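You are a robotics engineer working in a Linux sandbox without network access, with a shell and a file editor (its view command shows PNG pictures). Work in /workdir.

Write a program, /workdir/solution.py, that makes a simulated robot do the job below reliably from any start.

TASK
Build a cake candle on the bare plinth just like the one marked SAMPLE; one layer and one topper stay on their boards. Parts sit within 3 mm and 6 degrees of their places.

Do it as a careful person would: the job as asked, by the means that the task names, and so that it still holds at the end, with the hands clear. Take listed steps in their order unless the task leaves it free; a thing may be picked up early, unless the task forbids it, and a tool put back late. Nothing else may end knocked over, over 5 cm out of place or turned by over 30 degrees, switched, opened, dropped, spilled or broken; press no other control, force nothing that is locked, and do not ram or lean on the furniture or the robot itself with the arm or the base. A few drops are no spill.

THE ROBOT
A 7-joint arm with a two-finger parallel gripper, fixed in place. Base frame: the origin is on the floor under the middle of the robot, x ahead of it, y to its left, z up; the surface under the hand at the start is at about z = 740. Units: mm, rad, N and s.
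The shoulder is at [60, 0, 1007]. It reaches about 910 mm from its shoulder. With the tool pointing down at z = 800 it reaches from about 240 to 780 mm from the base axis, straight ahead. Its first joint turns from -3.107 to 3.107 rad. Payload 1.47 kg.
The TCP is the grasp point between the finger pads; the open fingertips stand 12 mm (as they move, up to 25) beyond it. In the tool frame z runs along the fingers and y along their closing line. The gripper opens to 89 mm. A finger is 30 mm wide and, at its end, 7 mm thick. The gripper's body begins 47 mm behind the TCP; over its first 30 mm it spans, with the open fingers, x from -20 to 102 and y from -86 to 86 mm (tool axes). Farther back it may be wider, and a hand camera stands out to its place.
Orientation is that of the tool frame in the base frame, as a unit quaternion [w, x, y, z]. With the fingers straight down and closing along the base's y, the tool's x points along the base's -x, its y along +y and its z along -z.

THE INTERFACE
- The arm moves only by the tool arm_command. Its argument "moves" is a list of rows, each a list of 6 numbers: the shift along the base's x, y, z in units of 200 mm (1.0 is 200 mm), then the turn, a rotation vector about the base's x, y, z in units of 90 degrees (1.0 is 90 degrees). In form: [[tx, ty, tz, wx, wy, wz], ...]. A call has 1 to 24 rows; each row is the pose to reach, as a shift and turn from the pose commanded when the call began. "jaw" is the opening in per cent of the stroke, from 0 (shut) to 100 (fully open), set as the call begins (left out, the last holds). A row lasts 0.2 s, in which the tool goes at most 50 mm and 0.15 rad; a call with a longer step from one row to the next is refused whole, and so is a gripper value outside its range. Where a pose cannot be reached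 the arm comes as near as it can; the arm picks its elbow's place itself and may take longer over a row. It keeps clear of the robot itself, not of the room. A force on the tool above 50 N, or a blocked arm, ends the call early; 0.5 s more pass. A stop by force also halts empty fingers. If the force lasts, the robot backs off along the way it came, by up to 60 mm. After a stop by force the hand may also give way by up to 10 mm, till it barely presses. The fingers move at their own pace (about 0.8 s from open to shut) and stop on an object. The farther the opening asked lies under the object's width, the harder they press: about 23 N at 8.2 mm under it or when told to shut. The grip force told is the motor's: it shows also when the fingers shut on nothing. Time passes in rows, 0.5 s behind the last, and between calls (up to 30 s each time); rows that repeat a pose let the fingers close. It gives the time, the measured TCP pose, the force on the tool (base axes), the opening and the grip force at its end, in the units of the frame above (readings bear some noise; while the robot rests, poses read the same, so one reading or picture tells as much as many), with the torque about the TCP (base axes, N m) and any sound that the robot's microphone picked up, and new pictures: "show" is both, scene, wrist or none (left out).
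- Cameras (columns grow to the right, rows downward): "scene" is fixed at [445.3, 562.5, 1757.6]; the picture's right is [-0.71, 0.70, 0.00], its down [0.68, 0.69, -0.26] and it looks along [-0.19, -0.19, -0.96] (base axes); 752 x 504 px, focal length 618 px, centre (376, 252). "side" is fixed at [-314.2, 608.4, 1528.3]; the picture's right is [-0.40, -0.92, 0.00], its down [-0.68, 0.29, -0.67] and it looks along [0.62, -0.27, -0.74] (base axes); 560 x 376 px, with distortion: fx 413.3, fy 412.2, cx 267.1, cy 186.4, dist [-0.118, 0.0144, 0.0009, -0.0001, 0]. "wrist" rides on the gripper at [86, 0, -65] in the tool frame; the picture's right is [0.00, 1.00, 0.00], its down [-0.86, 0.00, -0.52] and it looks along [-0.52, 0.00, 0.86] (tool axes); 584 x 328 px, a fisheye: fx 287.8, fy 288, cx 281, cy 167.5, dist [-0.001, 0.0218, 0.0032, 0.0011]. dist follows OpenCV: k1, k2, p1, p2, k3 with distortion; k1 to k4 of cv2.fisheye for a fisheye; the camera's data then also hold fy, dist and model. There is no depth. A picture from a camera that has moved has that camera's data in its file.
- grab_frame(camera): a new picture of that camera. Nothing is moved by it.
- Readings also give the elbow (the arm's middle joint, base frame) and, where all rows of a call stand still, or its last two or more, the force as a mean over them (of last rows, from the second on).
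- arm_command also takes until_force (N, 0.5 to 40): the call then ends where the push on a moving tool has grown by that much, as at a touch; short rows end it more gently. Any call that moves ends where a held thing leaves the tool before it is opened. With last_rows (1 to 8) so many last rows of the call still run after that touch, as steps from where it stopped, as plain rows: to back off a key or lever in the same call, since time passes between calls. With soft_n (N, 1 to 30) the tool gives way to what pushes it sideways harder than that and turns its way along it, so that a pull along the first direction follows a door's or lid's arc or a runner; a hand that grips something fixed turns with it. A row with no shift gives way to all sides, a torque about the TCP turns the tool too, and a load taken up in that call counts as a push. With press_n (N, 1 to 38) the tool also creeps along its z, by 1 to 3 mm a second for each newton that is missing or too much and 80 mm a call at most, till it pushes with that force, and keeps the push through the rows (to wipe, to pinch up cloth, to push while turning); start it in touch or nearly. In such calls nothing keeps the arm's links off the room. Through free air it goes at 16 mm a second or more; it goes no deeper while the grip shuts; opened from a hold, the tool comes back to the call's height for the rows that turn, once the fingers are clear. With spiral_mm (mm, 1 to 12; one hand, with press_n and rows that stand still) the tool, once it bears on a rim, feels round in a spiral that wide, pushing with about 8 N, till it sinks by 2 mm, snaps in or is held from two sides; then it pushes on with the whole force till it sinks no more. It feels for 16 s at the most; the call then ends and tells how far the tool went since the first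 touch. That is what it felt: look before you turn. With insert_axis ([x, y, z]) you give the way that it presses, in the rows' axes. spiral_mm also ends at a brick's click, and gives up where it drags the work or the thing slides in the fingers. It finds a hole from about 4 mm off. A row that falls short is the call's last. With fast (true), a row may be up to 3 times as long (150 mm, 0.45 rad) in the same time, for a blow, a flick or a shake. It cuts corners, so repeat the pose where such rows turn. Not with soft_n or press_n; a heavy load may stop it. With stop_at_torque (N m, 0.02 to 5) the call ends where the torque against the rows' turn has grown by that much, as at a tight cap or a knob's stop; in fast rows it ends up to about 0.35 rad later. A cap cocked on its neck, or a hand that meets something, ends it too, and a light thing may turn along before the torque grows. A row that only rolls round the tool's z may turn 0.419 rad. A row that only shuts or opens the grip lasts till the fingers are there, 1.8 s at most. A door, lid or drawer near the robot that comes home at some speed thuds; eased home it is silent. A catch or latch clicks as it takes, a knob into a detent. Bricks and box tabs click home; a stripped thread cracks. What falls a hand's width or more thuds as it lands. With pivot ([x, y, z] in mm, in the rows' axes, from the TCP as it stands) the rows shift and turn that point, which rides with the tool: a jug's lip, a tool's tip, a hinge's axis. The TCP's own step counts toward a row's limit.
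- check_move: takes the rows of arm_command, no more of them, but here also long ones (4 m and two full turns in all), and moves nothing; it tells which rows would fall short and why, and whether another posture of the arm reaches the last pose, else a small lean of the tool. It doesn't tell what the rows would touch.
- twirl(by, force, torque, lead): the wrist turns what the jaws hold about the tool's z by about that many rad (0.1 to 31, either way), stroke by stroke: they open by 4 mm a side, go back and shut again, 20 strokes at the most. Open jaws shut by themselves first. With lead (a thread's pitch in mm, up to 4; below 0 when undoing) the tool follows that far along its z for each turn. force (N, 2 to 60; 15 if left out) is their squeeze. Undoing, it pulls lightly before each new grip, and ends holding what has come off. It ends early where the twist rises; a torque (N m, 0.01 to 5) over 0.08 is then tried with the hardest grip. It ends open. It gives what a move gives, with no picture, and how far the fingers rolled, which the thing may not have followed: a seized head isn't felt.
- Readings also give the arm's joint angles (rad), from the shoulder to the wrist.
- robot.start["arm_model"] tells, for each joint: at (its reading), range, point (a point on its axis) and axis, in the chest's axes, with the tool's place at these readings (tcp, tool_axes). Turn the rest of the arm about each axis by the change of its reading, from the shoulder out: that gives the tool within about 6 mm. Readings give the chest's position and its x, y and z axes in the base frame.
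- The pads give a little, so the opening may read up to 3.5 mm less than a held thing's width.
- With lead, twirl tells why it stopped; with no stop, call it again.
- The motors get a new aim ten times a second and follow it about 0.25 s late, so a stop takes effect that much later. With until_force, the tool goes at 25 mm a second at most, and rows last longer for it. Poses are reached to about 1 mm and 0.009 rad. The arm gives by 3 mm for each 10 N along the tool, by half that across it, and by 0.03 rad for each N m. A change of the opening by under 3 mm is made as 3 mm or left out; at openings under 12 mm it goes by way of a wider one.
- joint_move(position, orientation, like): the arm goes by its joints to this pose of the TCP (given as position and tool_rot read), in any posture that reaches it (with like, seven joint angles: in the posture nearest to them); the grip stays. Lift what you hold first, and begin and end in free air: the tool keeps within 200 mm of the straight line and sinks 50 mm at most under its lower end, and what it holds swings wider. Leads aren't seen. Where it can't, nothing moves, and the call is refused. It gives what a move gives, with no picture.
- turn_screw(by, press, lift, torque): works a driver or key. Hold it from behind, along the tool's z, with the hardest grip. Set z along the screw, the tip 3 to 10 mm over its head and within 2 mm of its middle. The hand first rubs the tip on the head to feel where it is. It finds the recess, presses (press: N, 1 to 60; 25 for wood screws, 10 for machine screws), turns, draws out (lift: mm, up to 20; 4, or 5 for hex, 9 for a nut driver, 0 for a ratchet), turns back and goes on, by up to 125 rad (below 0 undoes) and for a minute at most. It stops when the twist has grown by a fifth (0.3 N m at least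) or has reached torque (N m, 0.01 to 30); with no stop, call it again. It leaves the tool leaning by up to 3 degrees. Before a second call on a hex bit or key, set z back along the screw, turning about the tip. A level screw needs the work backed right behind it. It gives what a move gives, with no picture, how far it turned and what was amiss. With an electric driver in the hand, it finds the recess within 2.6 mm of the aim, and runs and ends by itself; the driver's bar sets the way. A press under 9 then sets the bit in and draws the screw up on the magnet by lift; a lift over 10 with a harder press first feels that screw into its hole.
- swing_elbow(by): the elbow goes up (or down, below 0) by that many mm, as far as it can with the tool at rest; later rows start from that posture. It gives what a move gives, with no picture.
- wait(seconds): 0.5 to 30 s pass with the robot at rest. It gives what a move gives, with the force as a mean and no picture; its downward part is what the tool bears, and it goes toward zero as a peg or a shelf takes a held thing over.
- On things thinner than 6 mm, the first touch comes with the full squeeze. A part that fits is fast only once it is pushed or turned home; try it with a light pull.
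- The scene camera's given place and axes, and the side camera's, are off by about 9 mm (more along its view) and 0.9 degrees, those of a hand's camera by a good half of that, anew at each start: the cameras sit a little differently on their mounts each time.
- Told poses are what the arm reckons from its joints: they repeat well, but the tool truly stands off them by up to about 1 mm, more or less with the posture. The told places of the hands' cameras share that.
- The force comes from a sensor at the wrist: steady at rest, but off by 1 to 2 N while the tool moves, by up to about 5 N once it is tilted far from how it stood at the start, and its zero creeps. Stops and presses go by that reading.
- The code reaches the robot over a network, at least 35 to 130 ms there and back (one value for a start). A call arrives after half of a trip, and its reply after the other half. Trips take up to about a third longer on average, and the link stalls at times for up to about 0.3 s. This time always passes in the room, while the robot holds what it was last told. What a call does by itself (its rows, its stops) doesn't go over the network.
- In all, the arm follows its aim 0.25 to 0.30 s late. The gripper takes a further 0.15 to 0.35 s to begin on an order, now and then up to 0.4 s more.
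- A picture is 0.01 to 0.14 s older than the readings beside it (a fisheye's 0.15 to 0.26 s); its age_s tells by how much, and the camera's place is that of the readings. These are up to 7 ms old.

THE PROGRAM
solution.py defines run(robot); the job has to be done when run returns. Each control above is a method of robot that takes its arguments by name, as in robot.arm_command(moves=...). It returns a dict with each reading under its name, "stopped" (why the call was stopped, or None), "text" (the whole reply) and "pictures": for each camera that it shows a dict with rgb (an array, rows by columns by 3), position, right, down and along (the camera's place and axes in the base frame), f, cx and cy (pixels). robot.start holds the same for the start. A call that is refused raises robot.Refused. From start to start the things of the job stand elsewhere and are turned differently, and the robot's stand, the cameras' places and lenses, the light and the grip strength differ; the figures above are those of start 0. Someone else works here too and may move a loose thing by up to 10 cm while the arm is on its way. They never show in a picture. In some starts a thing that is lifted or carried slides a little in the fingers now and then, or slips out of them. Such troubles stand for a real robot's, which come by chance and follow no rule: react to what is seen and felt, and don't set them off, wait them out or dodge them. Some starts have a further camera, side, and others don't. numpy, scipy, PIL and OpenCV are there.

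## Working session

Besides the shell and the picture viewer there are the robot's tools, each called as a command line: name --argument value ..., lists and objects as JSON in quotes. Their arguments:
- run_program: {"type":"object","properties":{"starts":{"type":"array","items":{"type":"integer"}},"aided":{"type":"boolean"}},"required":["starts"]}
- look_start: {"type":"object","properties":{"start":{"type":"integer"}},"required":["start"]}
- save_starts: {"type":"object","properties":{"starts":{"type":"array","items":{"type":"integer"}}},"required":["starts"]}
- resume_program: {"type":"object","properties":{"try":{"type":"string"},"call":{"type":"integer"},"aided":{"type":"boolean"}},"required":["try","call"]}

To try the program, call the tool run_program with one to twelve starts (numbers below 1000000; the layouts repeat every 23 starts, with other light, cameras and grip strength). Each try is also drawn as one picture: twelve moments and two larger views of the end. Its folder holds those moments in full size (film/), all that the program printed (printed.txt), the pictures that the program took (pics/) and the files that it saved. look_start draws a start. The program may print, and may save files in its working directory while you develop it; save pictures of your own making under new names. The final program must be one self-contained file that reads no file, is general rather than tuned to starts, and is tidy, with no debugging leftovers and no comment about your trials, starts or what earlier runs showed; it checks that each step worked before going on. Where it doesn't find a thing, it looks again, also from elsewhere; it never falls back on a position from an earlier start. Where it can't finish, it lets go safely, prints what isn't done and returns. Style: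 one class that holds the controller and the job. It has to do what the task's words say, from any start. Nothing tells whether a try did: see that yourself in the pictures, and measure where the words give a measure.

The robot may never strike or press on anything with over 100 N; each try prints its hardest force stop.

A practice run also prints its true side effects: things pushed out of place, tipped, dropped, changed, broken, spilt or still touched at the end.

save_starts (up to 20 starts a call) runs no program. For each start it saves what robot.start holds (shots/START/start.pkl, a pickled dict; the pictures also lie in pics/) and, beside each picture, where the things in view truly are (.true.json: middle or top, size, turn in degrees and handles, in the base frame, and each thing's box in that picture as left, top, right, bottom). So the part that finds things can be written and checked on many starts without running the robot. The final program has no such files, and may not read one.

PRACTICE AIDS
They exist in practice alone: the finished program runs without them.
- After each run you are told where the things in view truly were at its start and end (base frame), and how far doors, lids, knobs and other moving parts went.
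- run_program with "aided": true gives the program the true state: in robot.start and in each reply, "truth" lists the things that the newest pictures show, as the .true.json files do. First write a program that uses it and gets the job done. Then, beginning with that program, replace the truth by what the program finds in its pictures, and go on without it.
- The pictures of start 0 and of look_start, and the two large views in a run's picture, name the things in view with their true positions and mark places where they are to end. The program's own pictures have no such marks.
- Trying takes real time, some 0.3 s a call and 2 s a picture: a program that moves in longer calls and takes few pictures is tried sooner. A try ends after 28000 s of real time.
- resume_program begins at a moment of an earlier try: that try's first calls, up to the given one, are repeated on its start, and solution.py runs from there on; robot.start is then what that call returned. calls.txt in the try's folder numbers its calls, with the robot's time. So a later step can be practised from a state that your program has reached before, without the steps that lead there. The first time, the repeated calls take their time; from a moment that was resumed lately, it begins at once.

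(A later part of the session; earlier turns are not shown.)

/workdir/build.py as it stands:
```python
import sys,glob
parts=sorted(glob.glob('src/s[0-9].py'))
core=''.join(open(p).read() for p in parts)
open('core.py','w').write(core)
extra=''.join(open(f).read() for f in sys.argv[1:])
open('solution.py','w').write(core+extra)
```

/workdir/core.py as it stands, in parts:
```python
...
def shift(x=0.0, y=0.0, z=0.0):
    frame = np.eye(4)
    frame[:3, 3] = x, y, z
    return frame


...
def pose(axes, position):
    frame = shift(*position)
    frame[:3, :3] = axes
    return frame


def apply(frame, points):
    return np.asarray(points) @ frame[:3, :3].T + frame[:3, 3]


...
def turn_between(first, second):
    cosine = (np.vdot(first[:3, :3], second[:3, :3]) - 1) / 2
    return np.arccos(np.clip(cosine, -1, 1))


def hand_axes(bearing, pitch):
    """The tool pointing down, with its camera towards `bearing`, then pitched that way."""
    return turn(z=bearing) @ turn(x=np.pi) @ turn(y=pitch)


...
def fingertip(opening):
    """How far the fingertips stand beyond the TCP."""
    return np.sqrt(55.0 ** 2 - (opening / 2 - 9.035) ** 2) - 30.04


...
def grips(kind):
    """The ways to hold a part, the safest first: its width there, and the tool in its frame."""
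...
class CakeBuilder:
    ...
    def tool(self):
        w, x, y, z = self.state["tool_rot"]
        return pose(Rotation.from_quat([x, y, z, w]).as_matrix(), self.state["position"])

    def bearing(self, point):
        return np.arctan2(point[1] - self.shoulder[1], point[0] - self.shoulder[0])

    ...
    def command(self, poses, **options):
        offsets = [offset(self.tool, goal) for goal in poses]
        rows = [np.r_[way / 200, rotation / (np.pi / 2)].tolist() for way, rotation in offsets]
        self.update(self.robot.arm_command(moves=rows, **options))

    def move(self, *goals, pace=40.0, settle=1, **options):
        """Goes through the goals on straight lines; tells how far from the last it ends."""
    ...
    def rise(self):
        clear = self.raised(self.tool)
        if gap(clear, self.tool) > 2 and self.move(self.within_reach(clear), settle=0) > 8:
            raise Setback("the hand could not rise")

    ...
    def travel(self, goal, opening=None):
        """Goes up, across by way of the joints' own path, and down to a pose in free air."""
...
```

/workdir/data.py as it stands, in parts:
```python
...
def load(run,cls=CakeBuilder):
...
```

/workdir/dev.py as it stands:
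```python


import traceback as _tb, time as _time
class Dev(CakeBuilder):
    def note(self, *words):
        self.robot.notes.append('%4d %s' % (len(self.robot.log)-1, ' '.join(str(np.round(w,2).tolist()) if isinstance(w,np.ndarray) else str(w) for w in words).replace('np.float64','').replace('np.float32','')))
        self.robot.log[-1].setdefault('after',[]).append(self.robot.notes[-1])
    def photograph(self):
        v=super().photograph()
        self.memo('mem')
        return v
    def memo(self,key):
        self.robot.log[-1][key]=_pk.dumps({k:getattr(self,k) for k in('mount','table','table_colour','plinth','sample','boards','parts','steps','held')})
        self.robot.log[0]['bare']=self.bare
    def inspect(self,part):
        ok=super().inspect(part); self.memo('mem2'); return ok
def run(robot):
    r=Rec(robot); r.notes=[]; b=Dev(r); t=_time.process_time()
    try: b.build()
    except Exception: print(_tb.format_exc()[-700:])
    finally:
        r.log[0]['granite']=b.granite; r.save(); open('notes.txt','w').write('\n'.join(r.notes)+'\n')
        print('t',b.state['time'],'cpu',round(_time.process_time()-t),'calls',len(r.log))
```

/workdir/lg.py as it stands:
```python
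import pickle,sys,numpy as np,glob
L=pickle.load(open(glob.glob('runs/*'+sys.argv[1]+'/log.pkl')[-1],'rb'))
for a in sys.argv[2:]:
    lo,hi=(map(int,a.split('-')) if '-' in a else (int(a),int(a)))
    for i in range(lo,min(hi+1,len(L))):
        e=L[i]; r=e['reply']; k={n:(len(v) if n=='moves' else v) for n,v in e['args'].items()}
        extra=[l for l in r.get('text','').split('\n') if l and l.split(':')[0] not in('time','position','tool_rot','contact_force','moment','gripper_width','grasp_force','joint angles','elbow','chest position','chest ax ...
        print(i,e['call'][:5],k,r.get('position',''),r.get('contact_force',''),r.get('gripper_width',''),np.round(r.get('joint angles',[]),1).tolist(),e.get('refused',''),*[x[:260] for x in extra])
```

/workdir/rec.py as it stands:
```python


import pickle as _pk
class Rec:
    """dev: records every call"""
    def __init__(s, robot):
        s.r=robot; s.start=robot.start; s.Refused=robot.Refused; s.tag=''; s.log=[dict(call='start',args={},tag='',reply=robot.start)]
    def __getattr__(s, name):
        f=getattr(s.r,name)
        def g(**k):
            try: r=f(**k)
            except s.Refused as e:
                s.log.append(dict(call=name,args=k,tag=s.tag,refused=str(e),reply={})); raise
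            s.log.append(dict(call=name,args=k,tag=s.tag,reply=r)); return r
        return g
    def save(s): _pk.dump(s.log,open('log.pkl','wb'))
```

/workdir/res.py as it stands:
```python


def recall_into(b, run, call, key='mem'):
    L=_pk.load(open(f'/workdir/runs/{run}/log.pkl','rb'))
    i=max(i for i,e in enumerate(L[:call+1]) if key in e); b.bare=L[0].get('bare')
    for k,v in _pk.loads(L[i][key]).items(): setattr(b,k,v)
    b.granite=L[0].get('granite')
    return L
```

View /workdir/v/a.png

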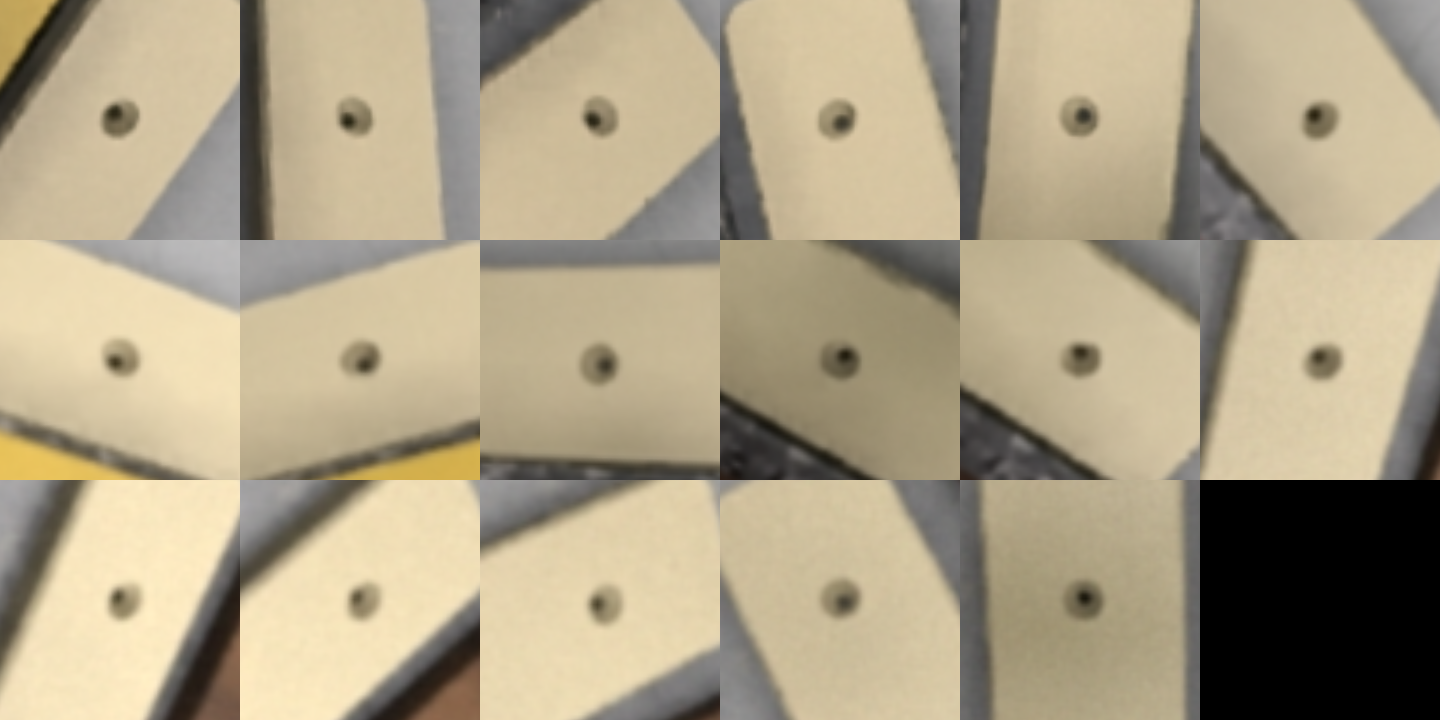

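```bash
cd /workdir && cat > e4.py <<'E'

def run(robot):
    L=_pk.load(open(f'/workdir/runs/{RUN}/log.pkl','rb'))
    now=robot.start; r=Rec(robot); r.start=L[0]['reply']; r.log[0]['reply']=r.start; r.notes=[]; b=Dev(r); b.state=now
    recall_into(b,RUN,CALL,'mem2'); b.held=None
    p=[p for p in b.parts if p.kind==KIND][0]
    def show():
        t=[t for t in r.log[-1]['reply'].get('truth',[]) if KIND+' wax' in t['name'] or 'plinth' in t['name']]
        print([(apply(np.linalg.inv(b.plinth),x['centre']).round().tolist(),x.get('tilt'),x['yaw']) for x in t],np.round(b.state['contact_force'],1),b.tool[:3,3].round(1))
    try:
        out=b.plinth[:3,1]*np.sign(apply(np.linalg.inv(b.plinth),p.pose[:3,3])[1])
        top=apply(p.pose,[0,0,12])+10*out
        g=min([shift(*top)@hand_axes(np.arctan2(out[1],out[0])+a,0)@shift(z=-fingertip(60)) for a in (0,np.pi)],key=lambda g:turn_between(g,hand_axes(b.bearing(top),0)))
        b.travel(shift(z=30)@g,60); b.photograph(); show()
        b.move(shift(z=-5)@g,pace=8,until_force=3); show()
        b.move(shift(*45*out)@b.tool,pace=4,press_n=5); show()
        b.rise(); b.photograph(); show()
        b.move(shift(*-10*out)@g,pace=8,until_force=3) if 0 else 0
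    except Exception: print(_tb.format_exc()[-700:])
    r.log[0]['granite']=b.granite; r.save()
E
echo "RUN,CALL,KIND='017_start206',116,'yellow'" > cfg.py; python3 build.py rec.py dev.py res.py cfg.py e4.py
```

```text
(no output)
```

resume_program --try "017_start206" --call 116 --aided true

```text
start 206: the program ran to its end; ended at 219 s after 7 calls; force stops 0; side effects: none; picture: runs/018_start206/film.png
truly, at the start (base frame, mm): cake plinth middle [292.0, 405.0, 791.0], turned -43.0 degrees; brown wax layer middle [585.0, 293.0, 758.0], turned -61.0 degrees; pink wax layer middle [445.0, 216.0, 758.0], turned -61.0 degrees; yellow wax layer middle [112.0, 510.0, 758.0], turned -43.0 degrees; cream wax layer middle [515.0, 254.0, 758.0], turned -61.0 degrees; white wax layer middle [167.0, 568.0, 758.0], turned -43.0 degrees; cream swirl middle [67.0, 462.0, 761.0], turned -43.0 degrees; cream swirl middle [387.0, 184.0, 761.0], turned -61.0 degrees; wax macaron middle [412.0, 139.0, 756.0], turned -61.0 degrees; wax heart middle [362.0, 230.0, 759.0], turned -61.0 degrees; wax strawberry middle [29.0, 497.0, 759.0], turned -43.0 degrees; wax blueberry middle [104.0, 426.0, 756.0], turned -43.0 degrees; strawberry layer board middle [144.0, 543.0, 751.0], turned -43.0 degrees; green wax layer middle [222.0, 626.0, 758.0], turned -43.0 degrees
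truly, at the end (base frame, mm): cake plinth middle [292.0, 405.0, 791.0], turned -43.0 degrees; brown wax layer middle [292.0, 404.0, 762.0], turned -43.0 degrees; pink wax layer middle [291.0, 405.0, 774.0], turned -42.0 degrees; yellow wax layer middle [252.0, 367.0, 756.0], turned -43.0 degrees; cream wax layer middle [515.0, 254.0, 758.0], turned -61.0 degrees; white wax layer middle [167.0, 568.0, 758.0], turned -43.0 degrees; cream swirl middle [67.0, 462.0, 761.0], turned -43.0 degrees; cream swirl middle [387.0, 184.0, 761.0], turned -61.0 degrees; wax macaron middle [412.0, 139.0, 756.0], turned -61.0 degrees; wax heart middle [362.0, 230.0, 759.0], turned -61.0 degrees; wax strawberry middle [29.0, 497.0, 759.0], turned -43.0 degrees; wax blueberry middle [104.0, 426.0, 756.0], turned -43.0 degrees; strawberry layer board middle [144.0, 543.0, 751.0], turned -43.0 degrees; macaron layer board middle [485.0, 238.0, 751.0], turned -61.0 degrees; green wax layer middle [222.0, 626.0, 758.0], turned -43.0 degrees; sample cake candle middle [445.0, 580.0, 791.0], turned -51.0 degrees
[([0.0, -1.0, 35.0], 0, -43.0), ([4.0, 54.0, 0.0], 25, -43.0)] [-0.2  0.1 -0.3] [242.8 356.3 810.5]
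[([0.0, -1.0, 35.0], 0, -43.0), ([4.0, 54.0, 0.0], 25, -43.0)] [-0.4 -1.4  0.9] [243.5 356.2 783.4]
[([0.0, -1.0, 35.0], 0, -43.0), ([4.0, 54.0, 0.0], 25, -43.0)] [-0.3  0.  -0.1] [213.  323.2 761. ]
[([0.0, -1.0, 35.0], 0, -43.0), ([4.0, 54.0, 0.0], 25, -43.0)] [-0.4  0.2 -0.6] [212.9 323.  876.6]
```

```bash
cd /workdir && python3 - <<'E'
s=open('e4.py').read()
s=s.replace("""        b.move(shift(*45*out)@b.tool,pace=4,press_n=5); show()
""","""        b.command([b.tool]*4,press_n=7); show()
        for k in range(4):
            b.move(shift(*10*out)@b.tool,pace=1.5,press_n=7); b.photograph(); show()
""")
open('e4.py','w').write(s)
E
python3 build.py rec.py dev.py res.py cfg.py e4.py
```

```text
(no output)
```

resume_program --try "017_start206" --call 116 --aided true

```text
start 206: the program ran to its end; ended at 227 s after 15 calls; force stops 0; side effects: none; picture: runs/019_start206/film.png
truly, at the start (base frame, mm): cake plinth middle [292.0, 405.0, 791.0], turned -43.0 degrees; brown wax layer middle [585.0, 293.0, 758.0], turned -61.0 degrees; pink wax layer middle [445.0, 216.0, 758.0], turned -61.0 degrees; yellow wax layer middle [112.0, 510.0, 758.0], turned -43.0 degrees; cream wax layer middle [515.0, 254.0, 758.0], turned -61.0 degrees; white wax layer middle [167.0, 568.0, 758.0], turned -43.0 degrees; cream swirl middle [67.0, 462.0, 761.0], turned -43.0 degrees; cream swirl middle [387.0, 184.0, 761.0], turned -61.0 degrees; wax macaron middle [412.0, 139.0, 756.0], turned -61.0 degrees; wax heart middle [362.0, 230.0, 759.0], turned -61.0 degrees; wax strawberry middle [29.0, 497.0, 759.0], turned -43.0 degrees; wax blueberry middle [104.0, 426.0, 756.0], turned -43.0 degrees; strawberry layer board middle [144.0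, 543.0, 751.0], turned -43.0 degrees; green wax layer middle [222.0, 626.0, 758.0], turned -43.0 degrees
truly, at the end (base frame, mm): cake plinth middle [292.0, 405.0, 791.0], turned -43.0 degrees; brown wax layer middle [292.0, 404.0, 762.0], turned -43.0 degrees; pink wax layer middle [291.0, 405.0, 774.0], turned -42.0 degrees; yellow wax layer middle [237.0, 351.0, 746.0], turned -43.0 degrees; cream wax layer middle [515.0, 254.0, 758.0], turned -61.0 degrees; white wax layer middle [167.0, 568.0, 758.0], turned -43.0 degrees; cream swirl middle [67.0, 462.0, 761.0], turned -43.0 degrees; cream swirl middle [387.0, 184.0, 761.0], turned -61.0 degrees; wax macaron middle [412.0, 139.0, 756.0], turned -61.0 degrees; wax heart middle [362.0, 230.0, 759.0], turned -61.0 degrees; wax strawberry middle [29.0, 497.0, 759.0], turned -43.0 degrees; wax blueberry middle [104.0, 426.0, 756.0], turned -43.0 degrees; strawberry layer board middle [144.0, 543.0, 751.0], turned -43.0 degrees; macaron layer board middle [485.0, 238.0, 751.0], turned -61.0 degrees; green wax layer middle [222.0, 626.0, 758.0], turned -43.0 degrees; sample cake candle middle [445.0, 580.0, 791.0], turned -51.0 degrees
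[([0.0, -1.0, 35.0], 0, -43.0), ([4.0, 54.0, 0.0], 25, -43.0)] [-0.2  0.2 -0.2] [243.  356.8 811.4]
[([0.0, -1.0, 35.0], 0, -43.0), ([3.0, 53.0, 0.0], 25, -43.0)] [-0.9 -0.8  0.8] [243.3 355.4 783.2]
[([0.0, -1.0, 35.0], 0, -43.0), ([3.0, 53.0, 0.0], 25, -43.0)] [-3.7 -3.2  5.8] [243.3 355.8 783.1]
[([0.0, -1.0, 35.0], 0, -43.0), ([3.0, 53.0, 0.0], 25, -43.0)] [-0.3 -0.2  6.4] [237.6 349.9 779.3]
[([0.0, -1.0, 35.0], 0, -43.0), ([4.0, 61.0, -2.0], 20, -43.0)] [1.5 1.2 6.7] [231.3 343.8 777.7]
[([0.0, -1.0, 35.0], 0, -43.0), ([4.0, 64.0, -10.0], 0, -43.0)] [ 1.2 -0.1  5.7] [225.  335.7 772.6]
[([0.0, -1.0, 35.0], 0, -43.0), ([5.0, 73.0, -10.0], 0, -42.0)] [0.7 1.4 6.8] [218.6 329.2 772.5]
[([0.0, -1.0, 35.0], 0, -43.0), ([4.0, 76.0, -10.0], 0, -43.0)] [-0.7  0.2 -0.4] [216.4 326.3 873.6]
```

```bash
cd /workdir && cat > mover.py <<'E'
import pickle,glob,sys,numpy as np
for p in sorted(glob.glob('runs/*/log.pkl')):
    if p[5:8]<sys.argv[1] or p[5:8] in('014','018','019'): continue
    L=pickle.load(open(p,'rb')); K={}; grips=[]
    for i,e in enumerate(L):
        r=e.get('reply',{})
        if e['args'].get('jaw')==0 and 'position' in r: grips.append(r['position'])
        for t in r.get('truth',[]):
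            n=t['name']; c=np.array(t['centre'])
            if n=='cream swirl': continue
            if n in K and np.linalg.norm(K[n][0]-c)>8 and not any(np.linalg.norm((g-K[n][0])[:2])<50 for g in grips if 'plinth' not in n):
                print(p[5:-8],n,K[n],'->',c,t['yaw'],i,r.get('time'),[L[k]['reply'].get('position') for k in range(K[n][2],i+1) if 'position' in L[k].get('reply',{})][-4:])
            K[n]=(c,t['yaw'],i)
E
python3 mover.py 007; python3 lg.py 017_start200 20-44 | cut -c1-110
```

```text
20 arm_c {'moves': 6, 'jaw': 100.0} [76.9, 748.1, 950.2] [-0.2, -0.1, -0.1] 88.8 [1.5, 0.6, 0.1, 1.4, -0.1, 0.
21 grab_ {'camera': 'wrist'}    []  taken
22 arm_c {'moves': 13, 'jaw': 100.0} [465.9, 629.0, 950.9] [-0.2, 0.0, 0.0] 88.8 [1.0, 0.6, -0.1, 1.4, 0.1, 0.
23 grab_ {'camera': 'wrist'}    []  taken
24 arm_c {'moves': 14, 'jaw': 100.0} [734.7, 325.7, 950.5] [-0.1, -0.2, -0.1] 88.8 [0.6, 0.6, -0.2, 1.4, 0.2, 
25 grab_ {'camera': 'wrist'}    []  taken
26 arm_c {'moves': 16, 'jaw': 100.0} [281.2, 474.9, 891.9] [0.0, 0.0, 0.0] 88.8 [1.2, 0.1, -0.0, 2.3, -0.1, 0.
27 grab_ {'camera': 'wrist'}    []  taken
28 arm_c {'moves': 12, 'jaw': 100.0} [400.5, 482.3, 886.1] [0.0, -0.1, 0.0] 88.8 [1.2, 0.5, -0.3, 1.6, 0.1, 1.
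29 grab_ {'camera': 'wrist'}    []  taken
30 arm_c {'moves': 14, 'jaw': 100.0} [377.1, 456.2, 891.5] [0.0, -0.1, 0.1] 88.8 [1.4, 0.4, -0.5, 1.8, 0.2, 1.
31 grab_ {'camera': 'wrist'}    []  taken
32 arm_c {'moves': 23, 'jaw': 100.0} [409.7, 546.9, 905.7] [0.0, -0.3, 0.2] 88.8 [1.0, 0.9, 0.0, 0.9, -0.0, 1.
33 grab_ {'camera': 'wrist'}    []  taken
34 arm_c {'moves': 8, 'jaw': 100.0} [400.0, 400.2, 891.8] [0.0, -0.1, 0.1] 88.8 [0.9, 0.1, -0.0, 2.3, 0.1, 0.4
35 grab_ {'camera': 'wrist'}    []  taken
36 arm_c {'moves': 14, 'jaw': 100.0} [378.5, 480.6, 883.6] [0.0, -0.1, -0.1] 88.8 [0.7, 0.4, 0.2, 1.8, 0.3, 0.
37 grab_ {'camera': 'wrist'}    []  taken
38 arm_c {'moves': 12, 'jaw': 100.0} [344.4, 481.7, 886.1] [0.2, -0.2, 0.2] 88.8 [0.7, 0.4, 0.3, 1.8, -0.1, 1.
39 grab_ {'camera': 'wrist'}    []  taken
40 arm_c {'moves': 24, 'jaw': 100.0} [667.2, 238.1, 922.9] [0.5, 0.1, 0.4] 88.8 [0.6, 0.4, -0.2, 1.8, 0.2, 0.5
41 arm_c {'moves': 8, 'jaw': 100.0} [717.0, 134.7, 941.7] [-0.1, -0.2, 0.2] 88.8 [0.5, 0.4, -0.4, 1.8, 0.3, 0.
42 grab_ {'camera': 'wrist'}    []  taken
43 arm_c {'moves': 11, 'jaw': 100.0} [559.7, 449.5, 941.0] [-0.1, -0.4, 0.2] 88.8 [0.9, 0.4, -0.2, 1.8, 0.2, 0
44 grab_ {'camera': 'wrist'}    []  takenTraceback (most recent call last):
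  File "/workdir/mover.py", line 7, in <module>
    if e['args'].get('jaw')==0 and 'position' in r: grips.append(r['position'])
       ~^^^^^^^^
KeyError: 'args'
```

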